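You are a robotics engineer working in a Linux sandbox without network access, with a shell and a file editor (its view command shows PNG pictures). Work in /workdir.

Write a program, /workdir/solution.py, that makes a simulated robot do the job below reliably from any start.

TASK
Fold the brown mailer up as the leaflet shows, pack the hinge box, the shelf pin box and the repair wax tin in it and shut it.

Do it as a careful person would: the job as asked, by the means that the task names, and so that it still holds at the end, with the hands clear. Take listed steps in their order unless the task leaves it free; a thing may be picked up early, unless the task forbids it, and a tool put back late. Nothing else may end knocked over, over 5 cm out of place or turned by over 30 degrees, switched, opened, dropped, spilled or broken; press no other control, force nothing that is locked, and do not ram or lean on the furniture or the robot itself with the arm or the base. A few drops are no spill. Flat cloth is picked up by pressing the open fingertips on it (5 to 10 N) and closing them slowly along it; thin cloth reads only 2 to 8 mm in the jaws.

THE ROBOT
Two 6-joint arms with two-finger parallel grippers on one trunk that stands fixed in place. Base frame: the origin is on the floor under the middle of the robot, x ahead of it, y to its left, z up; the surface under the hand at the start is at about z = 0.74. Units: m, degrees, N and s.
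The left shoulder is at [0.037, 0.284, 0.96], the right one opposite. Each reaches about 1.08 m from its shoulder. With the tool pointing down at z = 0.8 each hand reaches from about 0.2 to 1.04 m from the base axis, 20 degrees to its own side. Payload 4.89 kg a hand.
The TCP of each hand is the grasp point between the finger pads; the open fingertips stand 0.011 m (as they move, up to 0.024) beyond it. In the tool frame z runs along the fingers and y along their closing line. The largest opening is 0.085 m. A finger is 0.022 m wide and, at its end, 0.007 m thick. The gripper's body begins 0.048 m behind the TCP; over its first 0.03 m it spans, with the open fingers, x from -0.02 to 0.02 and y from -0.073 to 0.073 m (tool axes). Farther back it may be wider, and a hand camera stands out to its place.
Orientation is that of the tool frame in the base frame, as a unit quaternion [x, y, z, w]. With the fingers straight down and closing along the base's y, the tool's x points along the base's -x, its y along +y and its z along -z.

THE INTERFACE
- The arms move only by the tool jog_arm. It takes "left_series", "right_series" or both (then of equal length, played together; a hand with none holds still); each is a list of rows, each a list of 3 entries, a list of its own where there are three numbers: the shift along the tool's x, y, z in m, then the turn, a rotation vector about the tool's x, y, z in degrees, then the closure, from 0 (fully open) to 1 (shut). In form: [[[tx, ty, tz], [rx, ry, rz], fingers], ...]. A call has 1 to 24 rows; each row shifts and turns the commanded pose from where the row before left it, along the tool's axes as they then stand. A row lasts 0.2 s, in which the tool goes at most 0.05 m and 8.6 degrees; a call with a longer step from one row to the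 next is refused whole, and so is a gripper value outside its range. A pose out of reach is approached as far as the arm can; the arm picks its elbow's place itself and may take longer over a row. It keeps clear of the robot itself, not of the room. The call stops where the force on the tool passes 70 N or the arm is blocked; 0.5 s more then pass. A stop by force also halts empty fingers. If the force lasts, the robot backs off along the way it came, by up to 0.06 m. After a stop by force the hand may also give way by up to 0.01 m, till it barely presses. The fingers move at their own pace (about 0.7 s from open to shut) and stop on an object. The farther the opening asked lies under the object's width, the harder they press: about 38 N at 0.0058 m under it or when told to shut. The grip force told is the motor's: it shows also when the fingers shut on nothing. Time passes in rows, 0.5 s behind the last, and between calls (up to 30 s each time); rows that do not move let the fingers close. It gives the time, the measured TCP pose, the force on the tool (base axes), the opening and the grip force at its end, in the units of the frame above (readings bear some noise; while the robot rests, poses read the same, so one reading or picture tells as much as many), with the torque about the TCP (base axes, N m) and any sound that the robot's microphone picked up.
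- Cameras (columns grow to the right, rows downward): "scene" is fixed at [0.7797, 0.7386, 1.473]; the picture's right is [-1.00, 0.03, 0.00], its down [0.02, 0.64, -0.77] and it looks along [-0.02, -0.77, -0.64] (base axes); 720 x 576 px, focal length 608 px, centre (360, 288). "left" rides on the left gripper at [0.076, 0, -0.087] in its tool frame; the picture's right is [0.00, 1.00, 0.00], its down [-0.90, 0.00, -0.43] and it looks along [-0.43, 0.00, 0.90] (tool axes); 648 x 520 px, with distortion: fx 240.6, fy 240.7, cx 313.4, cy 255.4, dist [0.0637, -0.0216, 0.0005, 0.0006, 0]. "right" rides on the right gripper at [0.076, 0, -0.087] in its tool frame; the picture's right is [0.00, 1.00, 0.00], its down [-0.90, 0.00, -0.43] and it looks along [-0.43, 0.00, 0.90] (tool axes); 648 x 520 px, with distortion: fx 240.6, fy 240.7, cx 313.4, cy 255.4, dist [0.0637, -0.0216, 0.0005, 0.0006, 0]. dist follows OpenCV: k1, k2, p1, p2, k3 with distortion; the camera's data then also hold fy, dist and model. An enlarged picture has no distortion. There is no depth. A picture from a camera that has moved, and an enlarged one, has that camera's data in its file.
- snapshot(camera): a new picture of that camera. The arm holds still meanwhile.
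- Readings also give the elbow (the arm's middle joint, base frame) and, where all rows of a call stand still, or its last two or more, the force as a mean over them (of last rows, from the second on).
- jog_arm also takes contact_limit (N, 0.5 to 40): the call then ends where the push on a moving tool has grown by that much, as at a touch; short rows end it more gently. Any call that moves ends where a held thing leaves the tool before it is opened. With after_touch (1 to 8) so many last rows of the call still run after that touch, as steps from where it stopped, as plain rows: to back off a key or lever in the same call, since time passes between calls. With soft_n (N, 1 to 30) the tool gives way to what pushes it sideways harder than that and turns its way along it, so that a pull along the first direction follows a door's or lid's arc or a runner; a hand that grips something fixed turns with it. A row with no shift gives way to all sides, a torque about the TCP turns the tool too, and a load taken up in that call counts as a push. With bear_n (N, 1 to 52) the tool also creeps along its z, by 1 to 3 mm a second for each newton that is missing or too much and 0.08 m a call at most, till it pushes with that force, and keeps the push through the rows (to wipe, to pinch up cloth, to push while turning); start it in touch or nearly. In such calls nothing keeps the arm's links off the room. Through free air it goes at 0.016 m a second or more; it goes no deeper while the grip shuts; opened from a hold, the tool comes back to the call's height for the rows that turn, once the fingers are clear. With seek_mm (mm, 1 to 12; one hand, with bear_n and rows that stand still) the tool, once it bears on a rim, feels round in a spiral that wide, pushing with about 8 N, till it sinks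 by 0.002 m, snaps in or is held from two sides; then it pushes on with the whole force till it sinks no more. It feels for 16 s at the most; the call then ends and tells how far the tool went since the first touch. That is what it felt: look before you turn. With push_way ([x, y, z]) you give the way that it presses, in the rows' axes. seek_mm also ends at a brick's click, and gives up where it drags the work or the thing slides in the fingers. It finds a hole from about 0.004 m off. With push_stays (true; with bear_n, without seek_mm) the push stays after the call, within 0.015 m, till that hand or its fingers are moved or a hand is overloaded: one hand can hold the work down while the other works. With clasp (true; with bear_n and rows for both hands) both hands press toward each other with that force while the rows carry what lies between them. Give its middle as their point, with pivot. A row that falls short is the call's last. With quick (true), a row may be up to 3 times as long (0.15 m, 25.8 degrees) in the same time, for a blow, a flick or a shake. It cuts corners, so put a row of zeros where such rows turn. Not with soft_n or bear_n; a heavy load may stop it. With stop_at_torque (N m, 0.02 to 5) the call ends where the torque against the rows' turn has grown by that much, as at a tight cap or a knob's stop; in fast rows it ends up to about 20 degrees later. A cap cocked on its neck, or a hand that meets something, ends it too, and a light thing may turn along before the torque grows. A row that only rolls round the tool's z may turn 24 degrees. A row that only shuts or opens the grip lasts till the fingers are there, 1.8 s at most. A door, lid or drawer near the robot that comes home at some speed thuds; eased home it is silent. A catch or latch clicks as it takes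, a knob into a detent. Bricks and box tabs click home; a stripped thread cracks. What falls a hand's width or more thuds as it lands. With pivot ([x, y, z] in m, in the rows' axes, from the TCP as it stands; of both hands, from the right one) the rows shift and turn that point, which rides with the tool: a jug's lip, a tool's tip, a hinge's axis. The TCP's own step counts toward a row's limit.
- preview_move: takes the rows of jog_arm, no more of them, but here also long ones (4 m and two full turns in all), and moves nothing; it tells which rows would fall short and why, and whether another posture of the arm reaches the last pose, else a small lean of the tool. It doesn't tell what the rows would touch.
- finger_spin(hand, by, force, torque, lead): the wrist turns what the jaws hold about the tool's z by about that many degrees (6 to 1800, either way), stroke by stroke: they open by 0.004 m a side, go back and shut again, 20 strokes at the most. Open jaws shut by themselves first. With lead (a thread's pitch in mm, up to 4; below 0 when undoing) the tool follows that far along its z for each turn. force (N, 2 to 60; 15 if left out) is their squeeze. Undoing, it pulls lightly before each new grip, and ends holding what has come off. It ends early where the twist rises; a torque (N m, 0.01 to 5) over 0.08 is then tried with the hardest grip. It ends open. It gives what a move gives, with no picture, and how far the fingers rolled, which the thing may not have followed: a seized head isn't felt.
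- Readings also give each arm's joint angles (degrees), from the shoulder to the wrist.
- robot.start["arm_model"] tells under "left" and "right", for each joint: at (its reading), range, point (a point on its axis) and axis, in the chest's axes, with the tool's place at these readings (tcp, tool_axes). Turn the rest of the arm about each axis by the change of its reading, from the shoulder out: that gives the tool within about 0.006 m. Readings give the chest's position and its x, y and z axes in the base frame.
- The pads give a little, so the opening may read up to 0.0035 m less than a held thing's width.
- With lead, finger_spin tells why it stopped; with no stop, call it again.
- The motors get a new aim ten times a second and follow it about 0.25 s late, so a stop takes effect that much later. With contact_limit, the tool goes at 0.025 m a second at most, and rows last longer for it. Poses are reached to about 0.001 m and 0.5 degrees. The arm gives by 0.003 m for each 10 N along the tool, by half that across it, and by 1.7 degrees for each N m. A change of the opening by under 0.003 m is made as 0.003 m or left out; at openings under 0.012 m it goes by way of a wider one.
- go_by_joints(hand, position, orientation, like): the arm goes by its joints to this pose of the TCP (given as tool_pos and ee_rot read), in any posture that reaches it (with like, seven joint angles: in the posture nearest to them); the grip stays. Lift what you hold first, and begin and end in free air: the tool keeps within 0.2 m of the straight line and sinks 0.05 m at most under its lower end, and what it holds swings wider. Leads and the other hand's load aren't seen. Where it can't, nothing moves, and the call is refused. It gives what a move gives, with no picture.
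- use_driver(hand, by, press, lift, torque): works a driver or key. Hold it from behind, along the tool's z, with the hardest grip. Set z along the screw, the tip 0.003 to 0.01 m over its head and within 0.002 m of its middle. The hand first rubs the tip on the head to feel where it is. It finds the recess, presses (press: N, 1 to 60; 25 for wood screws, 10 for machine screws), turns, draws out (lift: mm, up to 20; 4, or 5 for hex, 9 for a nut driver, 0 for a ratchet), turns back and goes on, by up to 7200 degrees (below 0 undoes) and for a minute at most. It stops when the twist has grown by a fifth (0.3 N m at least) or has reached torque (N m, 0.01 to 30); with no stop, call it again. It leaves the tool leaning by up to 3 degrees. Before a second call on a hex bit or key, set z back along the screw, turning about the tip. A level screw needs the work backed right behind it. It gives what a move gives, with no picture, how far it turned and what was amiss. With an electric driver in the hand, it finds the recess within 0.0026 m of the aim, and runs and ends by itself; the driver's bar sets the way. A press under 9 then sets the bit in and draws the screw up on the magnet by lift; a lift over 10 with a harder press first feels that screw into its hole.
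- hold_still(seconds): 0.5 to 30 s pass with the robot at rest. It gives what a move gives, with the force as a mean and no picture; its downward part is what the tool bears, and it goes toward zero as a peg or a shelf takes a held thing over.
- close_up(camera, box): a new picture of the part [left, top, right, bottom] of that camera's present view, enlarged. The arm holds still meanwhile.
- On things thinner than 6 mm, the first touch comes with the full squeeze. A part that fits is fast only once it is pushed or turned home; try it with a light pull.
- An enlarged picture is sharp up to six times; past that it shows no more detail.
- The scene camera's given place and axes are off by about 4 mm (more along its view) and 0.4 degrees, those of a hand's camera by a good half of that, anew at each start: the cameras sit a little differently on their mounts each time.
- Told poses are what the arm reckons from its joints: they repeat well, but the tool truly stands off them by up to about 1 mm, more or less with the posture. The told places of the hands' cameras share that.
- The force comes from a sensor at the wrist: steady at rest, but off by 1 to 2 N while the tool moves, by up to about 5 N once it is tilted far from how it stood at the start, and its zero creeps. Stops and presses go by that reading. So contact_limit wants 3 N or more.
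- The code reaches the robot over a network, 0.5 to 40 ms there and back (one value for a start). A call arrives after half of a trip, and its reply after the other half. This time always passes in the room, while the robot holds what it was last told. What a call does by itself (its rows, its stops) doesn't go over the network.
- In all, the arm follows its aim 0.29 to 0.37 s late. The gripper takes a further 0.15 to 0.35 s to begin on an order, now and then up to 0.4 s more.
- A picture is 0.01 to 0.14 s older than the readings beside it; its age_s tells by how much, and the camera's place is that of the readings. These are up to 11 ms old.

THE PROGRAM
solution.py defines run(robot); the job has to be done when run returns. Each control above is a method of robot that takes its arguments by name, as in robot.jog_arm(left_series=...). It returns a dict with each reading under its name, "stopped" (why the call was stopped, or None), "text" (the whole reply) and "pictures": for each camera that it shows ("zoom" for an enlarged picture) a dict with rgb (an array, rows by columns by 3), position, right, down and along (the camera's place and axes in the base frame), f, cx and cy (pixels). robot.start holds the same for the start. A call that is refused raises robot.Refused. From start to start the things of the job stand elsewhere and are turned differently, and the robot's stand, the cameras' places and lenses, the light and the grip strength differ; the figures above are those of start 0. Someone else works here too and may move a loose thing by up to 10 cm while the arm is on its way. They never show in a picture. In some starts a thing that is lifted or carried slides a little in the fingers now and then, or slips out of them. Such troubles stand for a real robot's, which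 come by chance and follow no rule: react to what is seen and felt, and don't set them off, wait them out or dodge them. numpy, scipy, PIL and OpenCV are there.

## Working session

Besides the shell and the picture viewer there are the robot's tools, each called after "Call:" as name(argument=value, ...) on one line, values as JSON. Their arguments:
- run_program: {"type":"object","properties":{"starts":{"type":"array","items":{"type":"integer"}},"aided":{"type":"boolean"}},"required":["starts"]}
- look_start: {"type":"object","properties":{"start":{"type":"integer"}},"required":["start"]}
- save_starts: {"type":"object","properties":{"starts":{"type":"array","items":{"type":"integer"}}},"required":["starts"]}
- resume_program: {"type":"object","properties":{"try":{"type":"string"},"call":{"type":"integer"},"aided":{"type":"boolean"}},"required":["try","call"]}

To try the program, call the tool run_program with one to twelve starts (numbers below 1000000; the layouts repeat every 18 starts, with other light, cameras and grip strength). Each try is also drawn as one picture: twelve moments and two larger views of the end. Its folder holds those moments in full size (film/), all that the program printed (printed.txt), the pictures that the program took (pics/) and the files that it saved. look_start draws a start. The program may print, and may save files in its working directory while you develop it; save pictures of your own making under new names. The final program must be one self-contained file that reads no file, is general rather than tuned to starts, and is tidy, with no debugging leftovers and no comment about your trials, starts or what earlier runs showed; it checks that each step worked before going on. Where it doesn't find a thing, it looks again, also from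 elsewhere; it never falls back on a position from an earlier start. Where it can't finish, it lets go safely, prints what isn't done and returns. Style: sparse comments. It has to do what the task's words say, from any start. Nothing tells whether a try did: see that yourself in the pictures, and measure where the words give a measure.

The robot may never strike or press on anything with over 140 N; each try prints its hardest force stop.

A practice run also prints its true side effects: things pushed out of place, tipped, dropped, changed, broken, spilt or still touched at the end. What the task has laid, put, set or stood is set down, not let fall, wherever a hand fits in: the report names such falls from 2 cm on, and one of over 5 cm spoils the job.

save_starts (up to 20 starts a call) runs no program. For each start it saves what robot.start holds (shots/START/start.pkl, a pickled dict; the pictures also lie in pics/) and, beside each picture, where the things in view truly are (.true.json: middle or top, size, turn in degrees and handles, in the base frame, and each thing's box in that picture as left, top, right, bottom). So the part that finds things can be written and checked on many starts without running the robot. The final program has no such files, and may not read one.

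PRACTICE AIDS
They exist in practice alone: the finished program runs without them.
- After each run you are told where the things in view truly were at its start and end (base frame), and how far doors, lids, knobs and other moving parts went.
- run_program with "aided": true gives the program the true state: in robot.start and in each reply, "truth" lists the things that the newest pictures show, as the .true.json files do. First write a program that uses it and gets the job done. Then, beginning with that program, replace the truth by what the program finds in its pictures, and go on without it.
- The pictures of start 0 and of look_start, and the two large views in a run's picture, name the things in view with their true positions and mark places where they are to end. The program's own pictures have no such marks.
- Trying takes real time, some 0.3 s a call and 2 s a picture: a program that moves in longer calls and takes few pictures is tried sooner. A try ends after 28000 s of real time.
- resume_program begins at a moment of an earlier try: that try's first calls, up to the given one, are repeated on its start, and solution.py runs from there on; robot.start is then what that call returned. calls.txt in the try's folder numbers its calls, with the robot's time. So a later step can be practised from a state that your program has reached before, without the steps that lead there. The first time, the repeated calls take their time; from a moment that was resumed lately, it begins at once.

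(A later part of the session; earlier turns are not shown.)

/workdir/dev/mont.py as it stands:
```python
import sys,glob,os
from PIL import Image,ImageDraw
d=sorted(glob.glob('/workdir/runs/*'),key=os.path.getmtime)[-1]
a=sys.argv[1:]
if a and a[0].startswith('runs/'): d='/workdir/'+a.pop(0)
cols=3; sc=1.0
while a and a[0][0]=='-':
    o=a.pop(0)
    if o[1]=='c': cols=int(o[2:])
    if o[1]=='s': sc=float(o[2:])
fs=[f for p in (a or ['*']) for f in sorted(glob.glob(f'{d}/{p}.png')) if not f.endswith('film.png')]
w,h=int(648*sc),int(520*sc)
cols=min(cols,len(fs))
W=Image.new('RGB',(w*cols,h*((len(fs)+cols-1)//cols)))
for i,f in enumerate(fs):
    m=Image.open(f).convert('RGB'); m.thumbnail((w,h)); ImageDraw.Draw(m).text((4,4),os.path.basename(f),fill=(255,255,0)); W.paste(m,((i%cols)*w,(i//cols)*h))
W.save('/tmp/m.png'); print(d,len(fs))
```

```bash
cd /workdir; head -22 $(ls -d runs/* | tail -1)/printed.txt; python3 dev/mont.py -c3 -s0.7 f1 'g[0-7]'
```

```text
down: M(694,-69,1) y0 t0  | lF[-2  0  8] rF[-1  0  8]
slid: M(624,-69,1) y0 t0  | lF[ 1  0 -1] rF[1 0 0]
down: M(624,-69,1) y0 t0  | lF[-2 -1  8] rF[-2  1  9]
slid: M(612,-69,1) y0 t0  | lF[0 0 0] rF[0 0 0]
down: M(612,-69,1) y0 t0  | lF[-2  0  7] rF[-1  0  8]
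slid: M(618,-69,1) y0 t0  | lF[ 0 -1 -1] rF[1 0 0]
seesaw: M(616,-69,8) y0 t13  | lF[ 0 -2  1] rF[ 0 -1 -1]
[a1]: M(616,-69,7) y0 t12  | lF[-1 -2  1] rF[ 1 -1 -1]
held: M(616,-69,0) y1 t0 B=8 F=-2 lid=6 | lF[ 0  0 29] rF[ 0 -2 -2]
60: M(616,-69,0) y1 t0 B=58 F=-2 T=2 lid=11 | lF[ 1  1 29] rF[ 2 -2 -1]
[a2]: M(616,-69,0) y1 t0 B=117 F=-2 T=2 lid=9 | lF[ 0  0 29] rF[ 2 -1  0]
slid: M(616,-69,0) y1 t0 B=122 F=-2 | lF[ 0  0 29] rF[2 1 3]
135: M(616,-69,0) y1 t0 B=133 F=-2 | lF[ 0  0 29] rF[3 0 1]
141: M(616,-69,0) y1 t0 B=136 F=-2 Lbe=-3 Rbe=-3 | lF[ 0  0 29] rF[5 0 4]
147: M(616,-69,0) y1 t0 B=141 F=-2 Lbe=-12 Rbe=-12 | lF[ 0  0 29] rF[7 0 5]
[a3]: M(616,-69,0) y1 t0 B=141 F=-2 Lbe=-12 Rbe=-12 | lF[ 0  0 29] rF[7 0 5]
waited: M(616,-69,0) y1 t0 B=142 F=-2 Lbe=-14 Rbe=-14 | lF[-2  0 30] rF[6 0 5]
[a4]: M(615,-68,0) y1 t0 B=83 F=-2 Rw=2 | lF[-1 -1  0] rF[ 1  0 -1]
held: M(617,-70,0) y0 t0 B=82 F=-2 Rw=2 | lF[-2  0 -1] rF[-3  0 30]
135: M(621,-69,0) y-2 t0 B=82 F=136 Lfe=-2 Rfe=-2 Rw=2 | lF[-8 -1  3] rF[ 1  1 28]
[b1]: M(622,-69,0) y-2 t0 B=82 F=143 Lfe=-16 Rfe=-16 Rw=2 | lF[-11   1  13] rF[ 1  1 31]
[b2]: M(623,-69,0) y-3 t0 F=86 Lfe=-9 Rfe=-9 Rw=2 | lF[-1 -1  0] rF[ 0 -2 -1]
/workdir/runs/019_start0 9
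```

View /tmp/m.png

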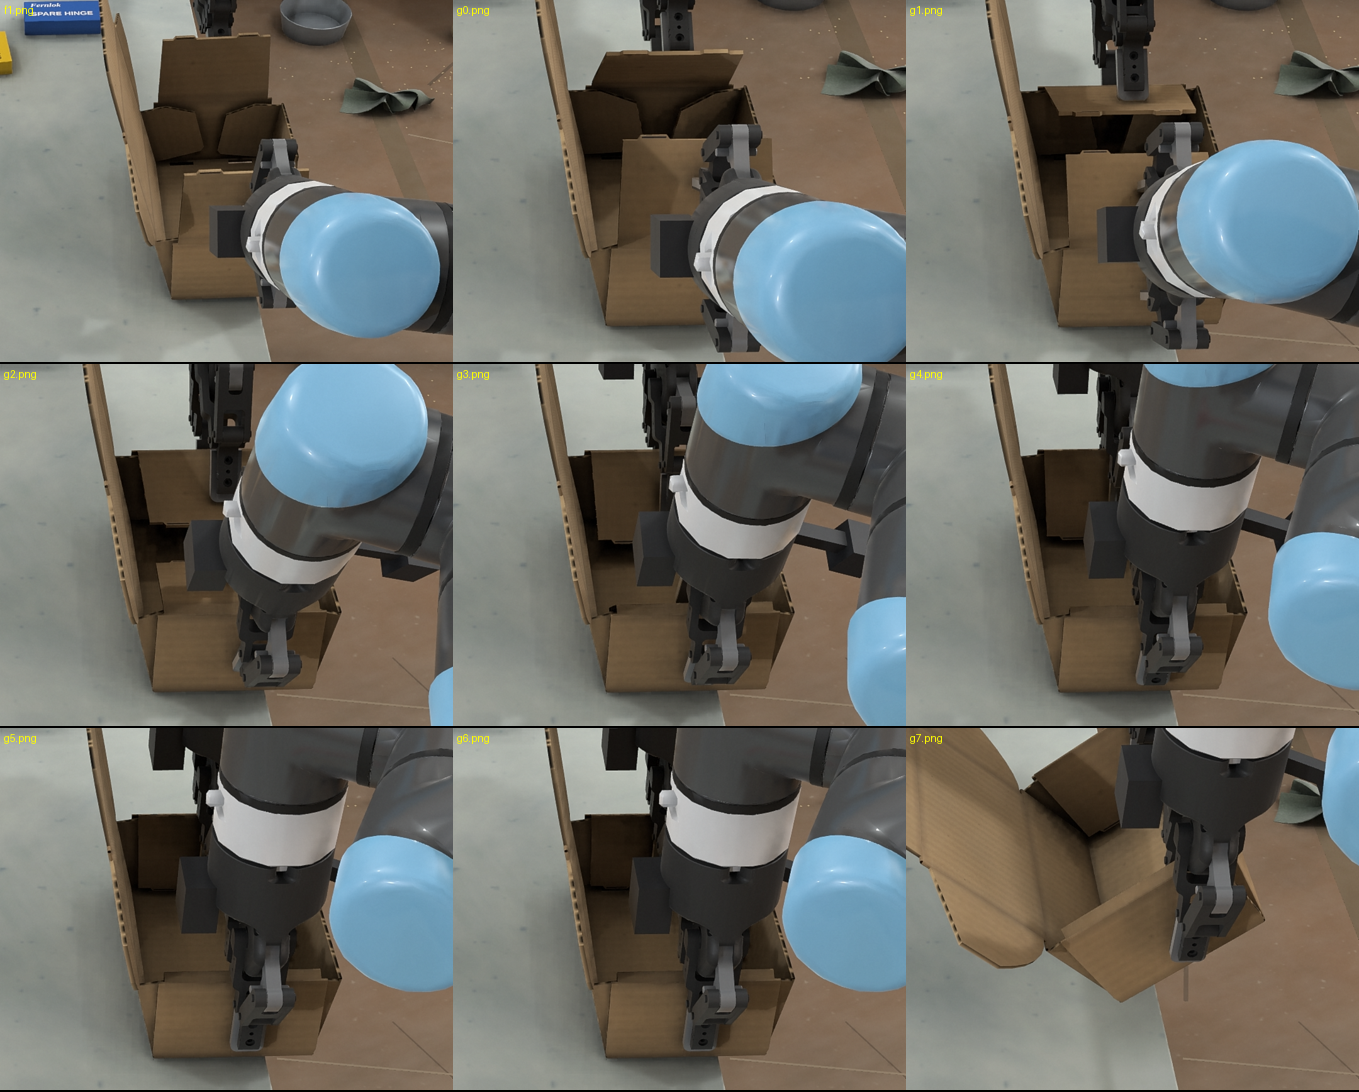

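```bash
cd /workdir; sed -n 23,52p runs/019_start0/printed.txt | cut -c1-130; tail -24 runs/019_start0/calls.txt | tr '\n' ';'
```

```text
held: M(623,-69,0) y-3 t0 B=82 F=86 Lfe=-9 Rw=2 | lF[-7  5 24] rF[ 0 -1 -1]
ear 60: M(624,-69,0) y-2 t0 B=82 F=86 Lfe=-9 Rfe=57 | lF[-4  1 25] rF[ 0 -2 -1]
ear 120: M(624,-69,0) y-2 t0 B=82 F=86 Lfe=-9 Rfe=116 | lF[-4  2 25] rF[ 0 -7  1]
ear 160: M(624,-69,0) y-2 t0 B=82 F=81 Lfe=-9 Rfe=158 | lF[-4  2 25] rF[ 3 -2  1]
[c00]: M(624,-69,0) y-2 t0 B=82 F=81 Lfe=-9 Rfe=90 | lF[-4  2 26] rF[ 0 -1 -1]
ear 60: M(624,-69,0) y-2 t0 B=82 F=81 Lfe=-9 Rbe=60 Rfe=90 | lF[-4  1 25] rF[ 1 -2 -1]
ear 120: M(624,-69,0) y-2 t0 B=81 F=81 Lfe=-9 Rbe=110 Rfe=90 | lF[-3  1 26] rF[-2 -5  1]
ear 160: M(624,-69,0) y-2 t0 B=78 F=81 Lfe=-9 Rbe=149 Rfe=90 | lF[-3  2 25] rF[-3 -4  4]
[c02]: M(624,-69,0) y-2 t0 B=78 F=81 Lfe=-9 Rbe=85 Rfe=90 | lF[-3  2 25] rF[ 1 -1 -1]
held: M(624,-69,0) y-2 t0 B=78 F=81 Lfe=-9 Rbe=85 Rfe=90 | lF[ 0 -1  0] rF[-3 -2 24]
ear 60: M(624,-69,0) y-2 t0 B=78 F=84 Lfe=57 Rbe=85 Rfe=90 | lF[ 0  2 -1] rF[-3 -2 24]
ear 120: M(624,-69,0) y-2 t0 B=78 F=84 Lfe=114 Rbe=85 Rfe=90 | lF[2 2 0] rF[-3 -3 24]
ear 160: M(624,-69,0) y-2 t0 B=78 F=81 Lfe=156 Rbe=85 Rfe=90 | lF[4 1 0] rF[-3 -3 24]
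[c20]: M(624,-69,0) y-2 t0 B=78 F=81 Lfe=89 Rbe=85 Rfe=90 | lF[ 0 -1 -1] rF[-3 -2 24]
ear 60: M(624,-69,0) y-2 t0 B=80 F=81 Lbe=59 Lfe=89 Rbe=85 Rfe=90 | lF[1 1 0] rF[-3 -2 24]
ear 120: M(624,-69,0) y-2 t0 B=79 F=81 Lbe=110 Lfe=89 Rbe=85 Rfe=90 | lF[0 3 1] rF[-3 -2 24]
ear 160: M(624,-69,0) y-2 t0 B=77 F=81 Lbe=151 Lfe=89 Rbe=85 Rfe=90 | lF[-2  2  2] rF[-2 -2 24]
[c22]: M(624,-68,0) y-2 t0 B=76 F=81 Lbe=86 Lfe=89 Rbe=85 Rfe=90 | lF[ 1 -1 -1] rF[-3 -3 25]
down: M(624,-68,1) y-2 t0 Lbe=86 Lfe=89 Rbe=85 Rfe=90 | lF[-7  0 31] rF[-8  2 34]
slid: M(606,-69,0) y-1 t0 Lbe=86 Lfe=89 Rbe=85 | lF[ 0 -2 -1] rF[0 1 0]
held: M(606,-69,0) y-1 t0 B=76 F=81 Lfe=89 Rbe=85 Rfe=90 | lF[ 1 -1  0] rF[-5 -2 24]
   ! left None 12.2
wall 30: M(607,-69,0) y-1 t0 B=76 F=81 Lbe=86 Lfe=89 Lo=24 Rbe=85 Rfe=90 | lF[-2 -2 -2] rF[-4 -2 26]
wall 60: M(607,-69,0) y-1 t0 B=76 F=81 Lbe=86 Lfe=89 Lo=62 Rbe=85 Rfe=90 | lF[-2 -1 -2] rF[-4 -2 25]
wall 85: M(607,-69,0) y-1 t0 B=76 F=81 Lbe=88 Lfe=89 Lo=86 Rbe=85 Rfe=90 | lF[-1  0 -1] rF[-4 -2 25]
[d2]: M(607,-69,0) y-1 t0 B=76 F=81 Lbe=86 Lfe=89 Rbe=85 Rfe=90 | lF[0 0 0] rF[-4 -2 26]
held: M(607,-69,0) y-1 t0 B=76 F=81 Lbe=86 Lfe=89 Lo=38 Rbe=85 Rfe=90 | lF[-5  3 24] rF[0 0 0]
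wall 30: M(608,-69,0) y-1 t0 B=76 F=81 Lbe=86 Lfe=89 Lo=38 Rbe=85 Rfe=90 Ro=25 | lF[-4  2 24] rF[-2 -2 -1]
wall 60: M(608,-69,0) y0 t0 B=76 F=81 Lbe=86 Lfe=89 Lo=38 Rbe=85 Rfe=90 Ro=55 | lF[-4  2 24] rF[-1 -2 -2]
wall 85: M(608,-69,0) y0 t0 B=76 F=81 Lbe=86 Lfe=89 Lo=38 Rbe=88 Rfe=90 Ro=85 | lF[-3  2 24] rF[ 0 -2 -1]
94 228.7 s jog_arm;95 228.7 s close_up;96 231.4 s jog_arm;97 231.4 s close_up;98 233.8 s jog_arm;99 233.9 s close_up;100 237.1 s jog_arm;101 237.1 s close_up;102 239.1 s jog_arm;103 239.1 s close_up;104 241.2 s jog_arm;105 241.2 s close_up;106 243.9 s jog_arm;107 243.9 s close_up;108 246.1 s jog_arm;109 246.1 s close_up;110 248.8 s jog_arm;111 248.8 s close_up;112 251.4 s jog_arm;113 251.4 s close_up;114 254.1 s jog_arm;115 254.1 s close_up;116 257.5 s jog_arm;117 257.5 s close_up;
```

```bash
cd /workdir/dev; cat core.py; echo ------; cat dbg.py; echo ------; cat f1.py; cat b.sh
```

```text
import numpy as np
from scipy.spatial.transform import Rotation

LEFT, RIGHT = 1, -1
NAME = {LEFT: "left", RIGHT: "right"}
TABLE = 740.0
X, Y, Z = np.eye(3)


class Trouble(Exception):
    pass


def unit(v):
    v = np.asarray(v, float)
    return v / np.linalg.norm(v)


def rot(axis, deg):
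    return Rotation.from_rotvec(unit(axis) * np.radians(deg)).as_matrix()


def sin(deg):
    return np.sin(np.radians(deg))


def cos(deg):
    return np.cos(np.radians(deg))


def tool(azimuth, tilt, camera):
    """Tool axes: the wrist leans by tilt toward azimuth, the camera stands toward camera."""
    z = -np.array([sin(tilt) * cos(azimuth), sin(tilt) * sin(azimuth), cos(tilt)])
    x = unit(camera - z * (z @ camera))
    return np.column_stack([x, np.cross(z, x), z])


def reach_of_tips(gap):
    """How far the fingertips stand beyond the TCP at this opening."""
    return 11 + (np.sqrt(57.15 ** 2 - (gap / 2 - 4.9) ** 2) - 43.0) * 13 / 13.9


def half_tip(R, normal):
    return 11 * abs(normal @ R[:, 0]) + 6.5 * abs(normal @ R[:, 1])


class Pose:
    """Middle of the fingertips (mm, z from the table), tool axes and opening (mm)."""

    def __init__(self, tip, R, gap=0.0):
        self.tip, self.R, self.gap = np.asarray(tip, float), R, float(gap)

    @property
    def tcp(self):
        return self.tip - reach_of_tips(self.gap) * self.R[:, 2]

    def shifted(self, by):
        return Pose(self.tip + by, self.R, self.gap)

    def opened(self, gap):
        return Pose(self.tcp + reach_of_tips(gap) * self.R[:, 2], self.R, gap)

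    def turn_to(self, other):
        return Rotation.from_matrix(self.R.T @ other.R).as_rotvec()

    def toward(self, other, part):
        R = self.R @ Rotation.from_rotvec(self.turn_to(other) * part).as_matrix()
        return Pose(self.tip + (other.tip - self.tip) * part, R, self.gap + (other.gap - self.gap) * part)


class Frame:
    """Mailer axes: u toward the lid, v to the left, w up. Side -1 mirrors them left to right."""

    def __init__(self, x, y, yaw):
        self.origin, self.yaw, self.R = np.array([x, y, 0.0]), yaw, rot(Z, yaw)

    def point(self, p, side=LEFT):
        return self.origin + self.R @ (np.asarray(p, float) * [1, side, 1])

    def pose(self, side, tip, R, gap=0.0):
        flip = np.diag([1, side, 1])
        return Pose(self.point(tip, side), self.R @ flip @ R @ flip, gap)

    def against(self, side, point, normal, R, gap=0.0):
        normal = unit(normal)
        return self.pose(side, point + normal * half_tip(R, normal), R, gap)

    def local(self, p):
        return self.R.T @ (p - self.origin)


class Arms:
    def __init__(self, robot):
        self.robot, self.last, self.at = robot, robot.start, {}
        for side in NAME:
            width = self.width(side)
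            self.at[side] = self.measured(side, 0 if width < 5 else min(width, 85))

    def width(self, side):
        return 1000 * self.last[NAME[side] + "_width"]

    def force(self, side):
        return np.array(self.last[NAME[side] + "_contact_force"])

    def measured(self, side, gap=None):
        gap = self.at[side].gap if gap is None else gap
        R = Rotation.from_quat(self.last[NAME[side] + "_ee_rot"]).as_matrix()
        tcp = 1000 * np.array(self.last[NAME[side] + "_tool_pos"]) - TABLE * Z
        return Pose(tcp + reach_of_tips(gap) * R[:, 2], R, gap)

    def path(self, plan, step, turn):
        now = {side: self.at[side] for side in plan}
        path = []
        for i in range(max(map(len, plan.values()))):
            goal = {side: way[min(i, len(way) - 1)] for side, way in plan.items()}
            n = 1
            for side in plan:
                a, b = now[side], goal[side]
                angle = np.linalg.norm(a.turn_to(b))
                n = max(n, np.linalg.norm(b.tip - a.tip) / step, np.degrees(angle) / turn,
                        (np.linalg.norm(b.tip - a.tip) + 24 * angle + abs(b.gap - a.gap) / 3) / 49)
            n = int(np.ceil(n - 1e-6))
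            path += [{side: now[side].toward(goal[side], (k + 1) / n) for side in plan} for k in range(n)]
            now = goal
        return path

    def move(self, plan, step=45, turn=8, **options):
        """Runs {side: pose or poses}; returns why the robot stopped early, or None."""
        plan = {side: way if isinstance(way, list) else [way] for side, way in plan.items()}
        path = self.path(plan, step, turn)
        for first in range(0, len(path), 24):
            series = {}
            for side in plan:
                rows = series[NAME[side] + "_series"] = []
                for knot in path[first:first + 24]:
                    a, b = self.at[side], knot[side]
                    rows.append([(a.R.T @ (b.tcp - a.tcp) / 1000).tolist(), np.degrees(a.turn_to(b)).tolist(),
                                 float(np.clip(1 - b.gap / 85, 0, 1))])
                    self.at[side] = b
            self.last = self.robot.jog_arm(**series, **options)
            stopped = self.last["stopped"]
            for side in plan:
                off = np.linalg.norm(self.measured(side).tip - self.at[side].tip)
                if stopped or off > 12:
                    print("   !", NAME[side], stopped, round(off, 1))
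                if stopped or "bear_n" in options or off > 12:
                    self.at[side] = self.measured(side)
            if stopped:
                return stopped

    def bear(self, side, newtons, rows=6):
        """Presses straight down and keeps pressing while the other hand works."""
        at = self.at[side]
        return self.move({side: [at] * rows}, bear_n=newtons, push_stays=True, push_way=(at.R.T @ -Z).tolist())

    def wait(self, seconds):
        self.last = self.robot.hold_still(seconds=seconds)
------
import json
from PIL import Image
np.set_printoptions(precision=1,suppress=True,linewidth=200)
SHORT={'left inner wall':'Li','left wall top':'Lt','left outer wall':'Lo','left front ear':'Lfe','left back ear':'Lbe','front wall':'F','right inner wall':'Ri','right wall top':'Rt','right outer wall':'Ro','right front ear':'Rfe','right back ear':'Rbe','back wall':'B','lid':'lid','left lid wing':'Lw','right lid wing':'Rw','tuck flap':'T'}
KNOWN={}
def tr(A):
    o=[];m=''
    for t in A.last.get('truth',[]):
        n=t['name']; KNOWN[n]=t
        if n=='brown mailer': m='M(%.0f,%.0f,%.0f) y%.0f t%.0f'%(*(np.array(t['centre'])*1000-[0,0,741]),t['yaw']+90,t['tilt'])
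        elif 'now' in t and abs(t['now'])>=1.5: o.append('%s=%.0f'%(SHORT.get(n[13:],n),t['now']))
    return m+' '+' '.join(sorted(o))
def say(A,tag,M=None):
    s=tag+': '+tr(A)+' |'
    for side in NAME:
        s+=' %sF%s'%(NAME[side][0],np.round(A.force(side)).astype(int))
        if A.width(side)>1 and A.width(side)<84: s+='w%.1f'%A.width(side)
    t=A.last.get('text','')
    for k in ('click','thud','crack','snap'):
        if k in t: s+=' <%s>'%k
    print(s)
def truthframe(A):
    tr(A); t=KNOWN['brown mailer']; return Frame(t['centre'][0]*1000,t['centre'][1]*1000,t['yaw']+90)
def savepic(p,name):
    Image.fromarray(p['rgb']).save(name+'.png')
    json.dump({a:(np.asarray(b).tolist()) for a,b in p.items() if a!='rgb'},open(name+'.json','w'))
SCENE=dict(position=np.array([0.7797,0.7386,1.473]),right=np.array([-0.9996,0.0266,0.0]),down=np.array([0.0169,0.6357,-0.7717]),along=np.array([-0.0206,-0.7715,-0.6359]),f=607.7,cx=360,cy=288)
def shot(A,name,c=None,half=200,cam='scene'):
    if type(A.robot).__name__=='Mock': A.robot.mark(name); return
    if cam=='scene':
        P=A.robot.start.get('pictures',{}).get('scene') or SCENE
        d=(np.asarray(c)+TABLE*Z)/1000-P['position']; z=d@P['along']
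        x=P['cx']+P['f']*(d@P['right'])/z; y=P['cy']+P['f']*(d@P['down'])/z; w=P['f']*half/1000/z
        r=A.robot.close_up(camera='scene',box=[int(max(0,x-w)),int(max(0,y-w*.8)),int(min(720,x+w)),int(min(576,y+w*.8))]); savepic(r['pictures']['zoom'],name)
    else:
        r=A.robot.snapshot(camera=cam); savepic(r['pictures'][cam],name)
    A.last={**A.last,**r}
    say(A,'['+name+']')
------
EDGE=583; ROLL=-20
def wall_pose(M,side,sign,angle,r,v,R,clear=0):
    """Tip on the outer face of the back (sign 1) or front (sign -1) wall."""
    along=np.array([sign*cos(angle),0,sin(angle)]); normal=np.array([sign*sin(angle),0,-cos(angle)])
    return M.against(side,np.array([sign*54,v,1.5])+r*along+(1.5+clear)*normal,normal,R)
def back_wall(A,M,P):
    H=-P
    Rh=tool(165,66,-Z); Rp=tool(93,50,Z)@rot(Z,ROLL); Rs=tool(150,45,-Z)
    A.move({H:[M.pose(H,(-100,30,90),Rs),M.against(H,(-100,20,12),Z,Rs)],P:[M.pose(P,(255,105,120),Rp),M.pose(P,(255,105,14),Rp)]})
    A.move({H:M.against(H,(-100,20,-14),Z,Rs)},step=5); say(A,'seesaw')
    A.move({P:M.pose(P,(250,62,14),Rp)},step=20); shot(A,'a1',M.point((80,0,30)),260)
    A.move({H:[M.against(H,(-100,20,20),Z,Rs),M.against(H,(-12,20,22),Z,Rh),M.against(H,(-12,20,10),Z,Rh)]},step=25)
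    A.bear(H,30); say(A,'held')
    def arc(a): return M.pose(P,(54+199*cos(a),np.interp(a,[65,100],[62,45]),199*sin(a)),Rp)
    A.move({P:[arc(a) for a in range(10,61,5)]}); say(A,'60')
    A.move({P:[arc(a) for a in range(65,121,5)]}); shot(A,'a2',M.point((0,0,100)),260)
    Rq=tool(40,30,-Y); M=truthframe(A)
    A.move({P:[wall_pose(M,P,1,125,170,30,Rq),wall_pose(M,P,1,125,55,20,Rq)]},step=15); say(A,'slid')
    for a in (135,141,147):
        A.move({P:wall_pose(M,P,1,a,55,20,Rq)},step=3); say(A,str(a))
    shot(A,'a3',M.point((0,0,60)),220)
    A.wait(20); say(A,'waited')
    A.move({P:[wall_pose(M,P,1,125,55,20,Rq)]},step=5)
    A.move({P:[wall_pose(M,P,1,100,55,60,tool(60,55,Z)),wall_pose(M,P,1,75,55,100,tool(60,55,Z)),M.pose(P,(100,200,120),tool(90,50,Z))]},step=15)
    A.move({H:[A.measured(H).shifted(15*Z),M.pose(H,(-60,40,45),Rh),M.pose(H,(-140,40,60),Rs)]}); shot(A,'a4',M.point((0,0,60)),220)
def front_wall(A,M,P):
    H=-P; Rh=tool(92,55,-X)
    def Rp(a): return tool(150,45,-Z)
    A.move({H:[M.pose(H,(10,210,120),Rh),M.pose(H,(27,110,50),Rh),M.against(H,(27,74,12),Z,Rh),M.against(H,(27,70,8),Z,Rh)],P:[M.pose(P,(-142,50,40),Rp(0)),M.pose(P,(-142,50,-28),Rp(0)),M.pose(P,(-110,40,-28),Rp(0))]})
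    A.bear(H,30); say(A,'held'); M=truthframe(A)
    A.move({P:[wall_pose(M,P,-1,a,55,40,Rp(a)) for a in range(0,136,9)]},step=12); say(A,'135')
    A.move({P:wall_pose(M,P,-1,147,55,40,Rp(147))},step=3); shot(A,'b1',M.point((0,0,60)),220)
    A.wait(20)
    A.move({P:[wall_pose(M,P,-1,a,55,40,Rp(a)) for a in range(140,60,-10)]+[M.pose(P,(-110,60,120),tool(170,30,-X))]},step=20)
    A.move({H:[A.measured(H).shifted(10*Z),M.pose(H,(20,190,110),Rh)]}); shot(A,'b2',M.point((0,0,60)),220)
def hold_floor(A,M,H):
    R=tool(180,8,-X)
    A.move({H:[M.pose(H,(-25,45,130),R),M.pose(H,(-3,30,60),R),M.against(H,(3,30,22),Z,R),M.against(H,(3,30,12),Z,R)]})
    A.bear(H,25); say(A,'held')
def unhold(A,M,H):
    A.move({H:[A.measured(H).shifted(100*Z),M.pose(H,(-40,200,130),tool(90,45,-X))]})
def ear_pose(M,side,sign,angle,r=33,clear=0):
    along=np.array([-sign*sin(angle),cos(angle),0]); normal=np.array([sign*cos(angle),sin(angle),0])
    R=tool(90+sign*np.interp(angle,[40,140],[0,15]),52,-X)
    return M.against(side,np.array([sign*54,90,19])+r*along+(1.5+clear)*normal,normal,R)
def ears(A,M,W):
    R=tool(90,52,-X)
    for sign in (-1,1):
        A.move({W:[M.pose(W,(sign*85,185,70),R),M.pose(W,(sign*85,165,22),R),ear_pose(M,W,sign,-30)]})
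        for a0,a1 in((-20,60),(70,120),(130,160)):
            A.move({W:[ear_pose(M,W,sign,a) for a in range(a0,a1+1,10)]}); say(A,'ear %d'%a1)
        A.wait(3)
        A.move({W:[ear_pose(M,W,sign,a) for a in range(150,69,-20)]+[M.pose(W,(0,185,70),R)]}); shot(A,'c%d%d'%(W+1,sign+1),M.point((0,0,60)),200)
def outer_wall(A,M,W):
    R=tool(150,50,-Z)
    def at(a):
        normal=np.array([0,sin(a),-cos(a)])
        return M.against(W,np.array([-46,93+52*cos(a),1.5+52*sin(a)])+1.5*normal,normal,R)
    A.move({W:[M.pose(W,(-20,200,100),tool(110,40,-X)),M.pose(W,(-78,140,70),R),M.pose(W,(-78,140,-30),R),M.pose(W,(-46,140,-32),R)]})
    for a0,a1 in((0,30),(40,60),(65,85)):
        A.move({W:[at(a) for a in np.linspace(a0,a1,5)]},step=8); say(A,'wall %d'%a1)
    A.move({W:[at(60),at(40),M.pose(W,(-75,150,40),R),M.pose(W,(-60,230,110),tool(110,40,-X))]},step=25); shot(A,'d%d'%(W+1),M.point((0,0,60)),200)
def straddle(M,side,inner,outer,u=-8):
    d=np.subtract(outer,inner); mid=np.add(outer,inner)/2
    return M.pose(side,(u,*mid),tool(90,np.degrees(np.arctan2(-d[1],d[0])),-X),np.hypot(*d))
def roll_pose(M,side,psi):
    hinge,r=((93,68.5),52) if psi<=90 else ((86,68.5),45)
    inner=hinge+r*np.array([-sin(psi),cos(psi)])+1.5*np.array([cos(psi),sin(psi)])
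    tilt=np.interp(psi,[0,45,90,135,180],[55,55,29,15,0])
    if psi<90: inner+=max(0,7*cos(tilt+psi))*np.array([cos(psi),sin(psi)])
    gap=(94.5-inner[0])/cos(tilt)
    gap=max(gap,0.01)
    return straddle(M,side,inner,inner+gap*np.array([cos(tilt),-sin(tilt)]))
def roll(A,M):
    R=tool(90,55,-X)
    def up(s,a): return M.against(s,np.array([-8,93+115*cos(a),1.5+115*sin(a)]),np.array([0,sin(a),-cos(a)]),R)
    A.move({s:[M.pose(s,(-8,260,130),R),M.pose(s,(-8,250,45),R),up(s,22)] for s in NAME}); shot(A,'f0',M.point((0,0,60)),200)
    A.move({s:[up(s,a) for a in range(28,91,6)] for s in NAME}); shot(A,'f1',M.point((0,0,60)),200)
    for a in range(0,180,30):
        A.move({s:[roll_pose(M,s,p) for p in np.linspace(a,a+30,7)[1:]] for s in NAME}); shot(A,'g%d'%(a//30),M.point((0,0,60)),160)
    A.move({s:[M.pose(s,(-8,89.5,23),tool(90,0,-X),4)]*4 for s in NAME}); shot(A,'g6',M.point((0,0,60)),160); print(A.last['text'][-300:])
    A.move({s:[M.pose(s,(-8,89.5,23),tool(90,0,-X),30)]*4+[M.pose(s,(-8,89.5,110),tool(90,0,-X),30),M.pose(s,(-40,200,130),tool(90,30,-X),30)] for s in NAME}); shot(A,'g7',M.point((0,0,60)),160)
def square(A,u_edge):
    for _ in range(3):
        M=truthframe(A); G=Frame(EDGE-u_edge,M.origin[1] if abs(M.origin[1]+62)<8 else -62,0)
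        if abs(M.origin[0]-G.origin[0])<2.5 and abs(M.yaw)<1.1: return M
        R=tool(90,15,-X); at=(25,195)
        A.move({s:[M.pose(s,(*at,90),R),M.against(s,(*at,14),Z,R),M.against(s,(*at,6),Z,R)] for s in NAME})
        A.move({s:M.against(s,(*at,-2),Z,R) for s in NAME},step=3); say(A,'down')
        goal={s:G.against(s,(*at,-2),Z,R) for s in NAME}
        A.move({s:goal[s].shifted(min(5,np.linalg.norm(goal[s].tip-A.at[s].tip))*unit(goal[s].tip-A.at[s].tip)) for s in NAME},step=8)
        A.move({s:[A.at[s].shifted(8*Z),A.at[s].shifted(90*Z)] for s in NAME}); say(A,'slid')
    return truthframe(A)
def run(robot):
    A=Arms(robot); M=square(A,-32)
    P=LEFT if M.origin[1]>0 else RIGHT
    back_wall(A,M,P); M=truthframe(A)
    front_wall(A,M,-P); M=truthframe(A)
    hold_floor(A,M,-P); ears(A,M,P); unhold(A,M,-P); M=truthframe(A)
    hold_floor(A,M,P); ears(A,M,-P); unhold(A,M,P); M=square(A,-22)
    hold_floor(A,M,P); outer_wall(A,M,-P); unhold(A,M,P); M=truthframe(A)
    hold_floor(A,M,-P); outer_wall(A,M,P); unhold(A,M,-P); shot(A,'e',M.point((0,0,60)),200)
    roll(A,truthframe(A))
#!/bin/bash
cd /workdir/dev; cat core.py dbg.py "$@" > ../solution.py; python3 -m py_compile ../solution.py
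```

```bash
cd /workdir; ls; ls runs; cat runs/019_start0/calls.txt | tail -40; tail -60 runs/019_start0/printed.txt
```

```text
__pycache__
dev
pics
runs
shots
solution.py
start0
002_start0
003_start0
004_start0
005_start0
006_start0
007_start0
008_start0
009_start0
010_start0
011_start0
012_start0
013_start0
014_start0
015_start0
016_start0
017_start0
018_start0
019_start0
78 191.4 s jog_arm
79 193.6 s jog_arm
80 195.4 s jog_arm
81 199.0 s jog_arm
82 201.2 s jog_arm
83 203.2 s jog_arm
84 204.8 s jog_arm
85 208.0 s jog_arm
86 208.0 s close_up
87 211.7 s jog_arm
88 214.1 s jog_arm
89 215.9 s jog_arm
90 219.1 s jog_arm
91 222.2 s jog_arm
92 224.0 s jog_arm
93 225.6 s jog_arm
94 228.7 s jog_arm
95 228.7 s close_up
96 231.4 s jog_arm
97 231.4 s close_up
98 233.8 s jog_arm
99 233.9 s close_up
100 237.1 s jog_arm
101 237.1 s close_up
102 239.1 s jog_arm
103 239.1 s close_up
104 241.2 s jog_arm
105 241.2 s close_up
106 243.9 s jog_arm
107 243.9 s close_up
108 246.1 s jog_arm
109 246.1 s close_up
110 248.8 s jog_arm
111 248.8 s close_up
112 251.4 s jog_arm
113 251.4 s close_up
114 254.1 s jog_arm
115 254.1 s close_up
116 257.5 s jog_arm
117 257.5 s close_up
[a1]: M(616,-69,7) y0 t12  | lF[-1 -2  1] rF[ 1 -1 -1]
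held: M(616,-69,0) y1 t0 B=8 F=-2 lid=6 | lF[ 0  0 29] rF[ 0 -2 -2]
60: M(616,-69,0) y1 t0 B=58 F=-2 T=2 lid=11 | lF[ 1  1 29] rF[ 2 -2 -1]
[a2]: M(616,-69,0) y1 t0 B=117 F=-2 T=2 lid=9 | lF[ 0  0 29] rF[ 2 -1  0]
slid: M(616,-69,0) y1 t0 B=122 F=-2 | lF[ 0  0 29] rF[2 1 3]
135: M(616,-69,0) y1 t0 B=133 F=-2 | lF[ 0  0 29] rF[3 0 1]
141: M(616,-69,0) y1 t0 B=136 F=-2 Lbe=-3 Rbe=-3 | lF[ 0  0 29] rF[5 0 4]
147: M(616,-69,0) y1 t0 B=141 F=-2 Lbe=-12 Rbe=-12 | lF[ 0  0 29] rF[7 0 5]
[a3]: M(616,-69,0) y1 t0 B=141 F=-2 Lbe=-12 Rbe=-12 | lF[ 0  0 29] rF[7 0 5]
waited: M(616,-69,0) y1 t0 B=142 F=-2 Lbe=-14 Rbe=-14 | lF[-2  0 30] rF[6 0 5]
[a4]: M(615,-68,0) y1 t0 B=83 F=-2 Rw=2 | lF[-1 -1  0] rF[ 1  0 -1]
held: M(617,-70,0) y0 t0 B=82 F=-2 Rw=2 | lF[-2  0 -1] rF[-3  0 30]
135: M(621,-69,0) y-2 t0 B=82 F=136 Lfe=-2 Rfe=-2 Rw=2 | lF[-8 -1  3] rF[ 1  1 28]
[b1]: M(622,-69,0) y-2 t0 B=82 F=143 Lfe=-16 Rfe=-16 Rw=2 | lF[-11   1  13] rF[ 1  1 31]
[b2]: M(623,-69,0) y-3 t0 F=86 Lfe=-9 Rfe=-9 Rw=2 | lF[-1 -1  0] rF[ 0 -2 -1]
held: M(623,-69,0) y-3 t0 B=82 F=86 Lfe=-9 Rw=2 | lF[-7  5 24] rF[ 0 -1 -1]
ear 60: M(624,-69,0) y-2 t0 B=82 F=86 Lfe=-9 Rfe=57 | lF[-4  1 25] rF[ 0 -2 -1]
ear 120: M(624,-69,0) y-2 t0 B=82 F=86 Lfe=-9 Rfe=116 | lF[-4  2 25] rF[ 0 -7  1]
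ear 160: M(624,-69,0) y-2 t0 B=82 F=81 Lfe=-9 Rfe=158 | lF[-4  2 25] rF[ 3 -2  1]
[c00]: M(624,-69,0) y-2 t0 B=82 F=81 Lfe=-9 Rfe=90 | lF[-4  2 26] rF[ 0 -1 -1]
ear 60: M(624,-69,0) y-2 t0 B=82 F=81 Lfe=-9 Rbe=60 Rfe=90 | lF[-4  1 25] rF[ 1 -2 -1]
ear 120: M(624,-69,0) y-2 t0 B=81 F=81 Lfe=-9 Rbe=110 Rfe=90 | lF[-3  1 26] rF[-2 -5  1]
ear 160: M(624,-69,0) y-2 t0 B=78 F=81 Lfe=-9 Rbe=149 Rfe=90 | lF[-3  2 25] rF[-3 -4  4]
[c02]: M(624,-69,0) y-2 t0 B=78 F=81 Lfe=-9 Rbe=85 Rfe=90 | lF[-3  2 25] rF[ 1 -1 -1]
held: M(624,-69,0) y-2 t0 B=78 F=81 Lfe=-9 Rbe=85 Rfe=90 | lF[ 0 -1  0] rF[-3 -2 24]
ear 60: M(624,-69,0) y-2 t0 B=78 F=84 Lfe=57 Rbe=85 Rfe=90 | lF[ 0  2 -1] rF[-3 -2 24]
ear 120: M(624,-69,0) y-2 t0 B=78 F=84 Lfe=114 Rbe=85 Rfe=90 | lF[2 2 0] rF[-3 -3 24]
ear 160: M(624,-69,0) y-2 t0 B=78 F=81 Lfe=156 Rbe=85 Rfe=90 | lF[4 1 0] rF[-3 -3 24]
[c20]: M(624,-69,0) y-2 t0 B=78 F=81 Lfe=89 Rbe=85 Rfe=90 | lF[ 0 -1 -1] rF[-3 -2 24]
ear 60: M(624,-69,0) y-2 t0 B=80 F=81 Lbe=59 Lfe=89 Rbe=85 Rfe=90 | lF[1 1 0] rF[-3 -2 24]
ear 120: M(624,-69,0) y-2 t0 B=79 F=81 Lbe=110 Lfe=89 Rbe=85 Rfe=90 | lF[0 3 1] rF[-3 -2 24]
ear 160: M(624,-69,0) y-2 t0 B=77 F=81 Lbe=151 Lfe=89 Rbe=85 Rfe=90 | lF[-2  2  2] rF[-2 -2 24]
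[c22]: M(624,-68,0) y-2 t0 B=76 F=81 Lbe=86 Lfe=89 Rbe=85 Rfe=90 | lF[ 1 -1 -1] rF[-3 -3 25]
down: M(624,-68,1) y-2 t0 Lbe=86 Lfe=89 Rbe=85 Rfe=90 | lF[-7  0 31] rF[-8  2 34]
slid: M(606,-69,0) y-1 t0 Lbe=86 Lfe=89 Rbe=85 | lF[ 0 -2 -1] rF[0 1 0]
held: M(606,-69,0) y-1 t0 B=76 F=81 Lfe=89 Rbe=85 Rfe=90 | lF[ 1 -1  0] rF[-5 -2 24]
   ! left None 12.2
wall 30: M(607,-69,0) y-1 t0 B=76 F=81 Lbe=86 Lfe=89 Lo=24 Rbe=85 Rfe=90 | lF[-2 -2 -2] rF[-4 -2 26]
wall 60: M(607,-69,0) y-1 t0 B=76 F=81 Lbe=86 Lfe=89 Lo=62 Rbe=85 Rfe=90 | lF[-2 -1 -2] rF[-4 -2 25]
wall 85: M(607,-69,0) y-1 t0 B=76 F=81 Lbe=88 Lfe=89 Lo=86 Rbe=85 Rfe=90 | lF[-1  0 -1] rF[-4 -2 25]
[d2]: M(607,-69,0) y-1 t0 B=76 F=81 Lbe=86 Lfe=89 Rbe=85 Rfe=90 | lF[0 0 0] rF[-4 -2 26]
held: M(607,-69,0) y-1 t0 B=76 F=81 Lbe=86 Lfe=89 Lo=38 Rbe=85 Rfe=90 | lF[-5  3 24] rF[0 0 0]
wall 30: M(608,-69,0) y-1 t0 B=76 F=81 Lbe=86 Lfe=89 Lo=38 Rbe=85 Rfe=90 Ro=25 | lF[-4  2 24] rF[-2 -2 -1]
wall 60: M(608,-69,0) y0 t0 B=76 F=81 Lbe=86 Lfe=89 Lo=38 Rbe=85 Rfe=90 Ro=55 | lF[-4  2 24] rF[-1 -2 -2]
wall 85: M(608,-69,0) y0 t0 B=76 F=81 Lbe=86 Lfe=89 Lo=38 Rbe=88 Rfe=90 Ro=85 | lF[-3  2 24] rF[ 0 -2 -1]
[d0]: M(608,-69,0) y0 t0 B=76 F=81 Lbe=86 Lfe=89 Lo=38 Rbe=85 Rfe=90 | lF[-4  0 25] rF[ 0  0 -1]
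[e]: M(608,-69,0) y0 t0 Lbe=86 Lfe=89 Lo=38 Rbe=85 Rfe=90 Ro=38 | lF[1 0 0] rF[ 1  0 -1]
[f0]: M(608,-69,0) y0 t0 Lbe=86 Lfe=89 Lo=38 Rbe=85 Rfe=90 Ro=38 | lF[1 0 0] rF[ 0 -1 -1]
[f1]: M(603,-69,3) y-1 t2 Lfe=89 Li=2 Lo=86 Lt=3 Rbe=88 Rfe=90 Ri=2 Ro=86 Rt=3 | lF[1 1 0] rF[ 1 -2  0]
[g0]: M(607,-72,1) y0 t0 Lbe=101 Lfe=108 Li=12 Lo=93 Lt=17 Rbe=101 Rfe=108 Ri=13 Ro=93 Rt=21 | lF[2 2 3]w45.6 rF[ 1 -2  2]w45.0
[g1]: M(607,-71,0) y0 t0 Lbe=100 Lfe=106 Li=13 Lo=93 Lt=55 Rbe=101 Rfe=109 Ri=13 Ro=93 Rt=54 | lF[0 1 1]w65.1 rF[ 0 -3  1]w65.1
[g2]: M(607,-70,0) y0 t0 F=81 Lbe=103 Lfe=103 Li=36 Lo=92 Lt=68 Rbe=102 Rfe=103 Ri=34 Ro=92 Rt=68 | lF[0 0 2]w61.1 rF[ 0 -2  3]w60.1
[g3]: M(607,-70,0) y0 t0 F=81 Lbe=100 Lfe=101 Li=69 Lo=92 Lt=64 Rbe=100 Rfe=101 Ri=65 Ro=92 Rt=64 | lF[ 1 -1  2]w51.2 rF[ 0 -1  4]w49.9
[g4]: M(607,-70,0) y0 t0 F=81 Lbe=92 Lfe=90 Li=101 Lo=90 Lt=56 Rbe=95 Rfe=95 Ri=99 Ro=91 Rt=56 | lF[0 2 4]w30.1 rF[ 0 -4  4]w31.6
[g5]: M(607,-68,0) y0 t0 F=81 Lbe=90 Lfe=90 Li=122 Lo=90 Lt=56 Rbe=90 Rfe=90 Ri=122 Ro=90 Rt=55 | lF[ 1 -1  4]w10.9 rF[0 2 4]w11.5
[g6]: M(607,-68,0) y0 t0 F=81 Lbe=90 Lfe=90 Li=122 Lo=90 Lt=57 Rbe=90 Rfe=90 Ri=122 Ro=90 Rt=57 | lF[0 1 6]w9.3 rF[0 0 6]w9.3
3.91 times; it has an f, cx and cy of its own
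   ! left stopped in row 9 (left hand): the force on the tool passed its limit at 83 N (the readings are from after the stop); the commanded pose is now the measured one 111.5
   ! right stopped in row 9 (left hand): the force on the tool passed its limit at 83 N (the readings are from after the stop); the commanded pose is now the measured one 111.3
[g7]: M(583,-69,83) y0 t38 F=79 Lbe=90 Lfe=90 Li=120 Lo=90 Lt=51 Rbe=90 Rfe=90 Ri=120 Ro=90 Rt=51 | lF[ 1 -8  0]w30.7 rF[1 8 0]w30.7
```

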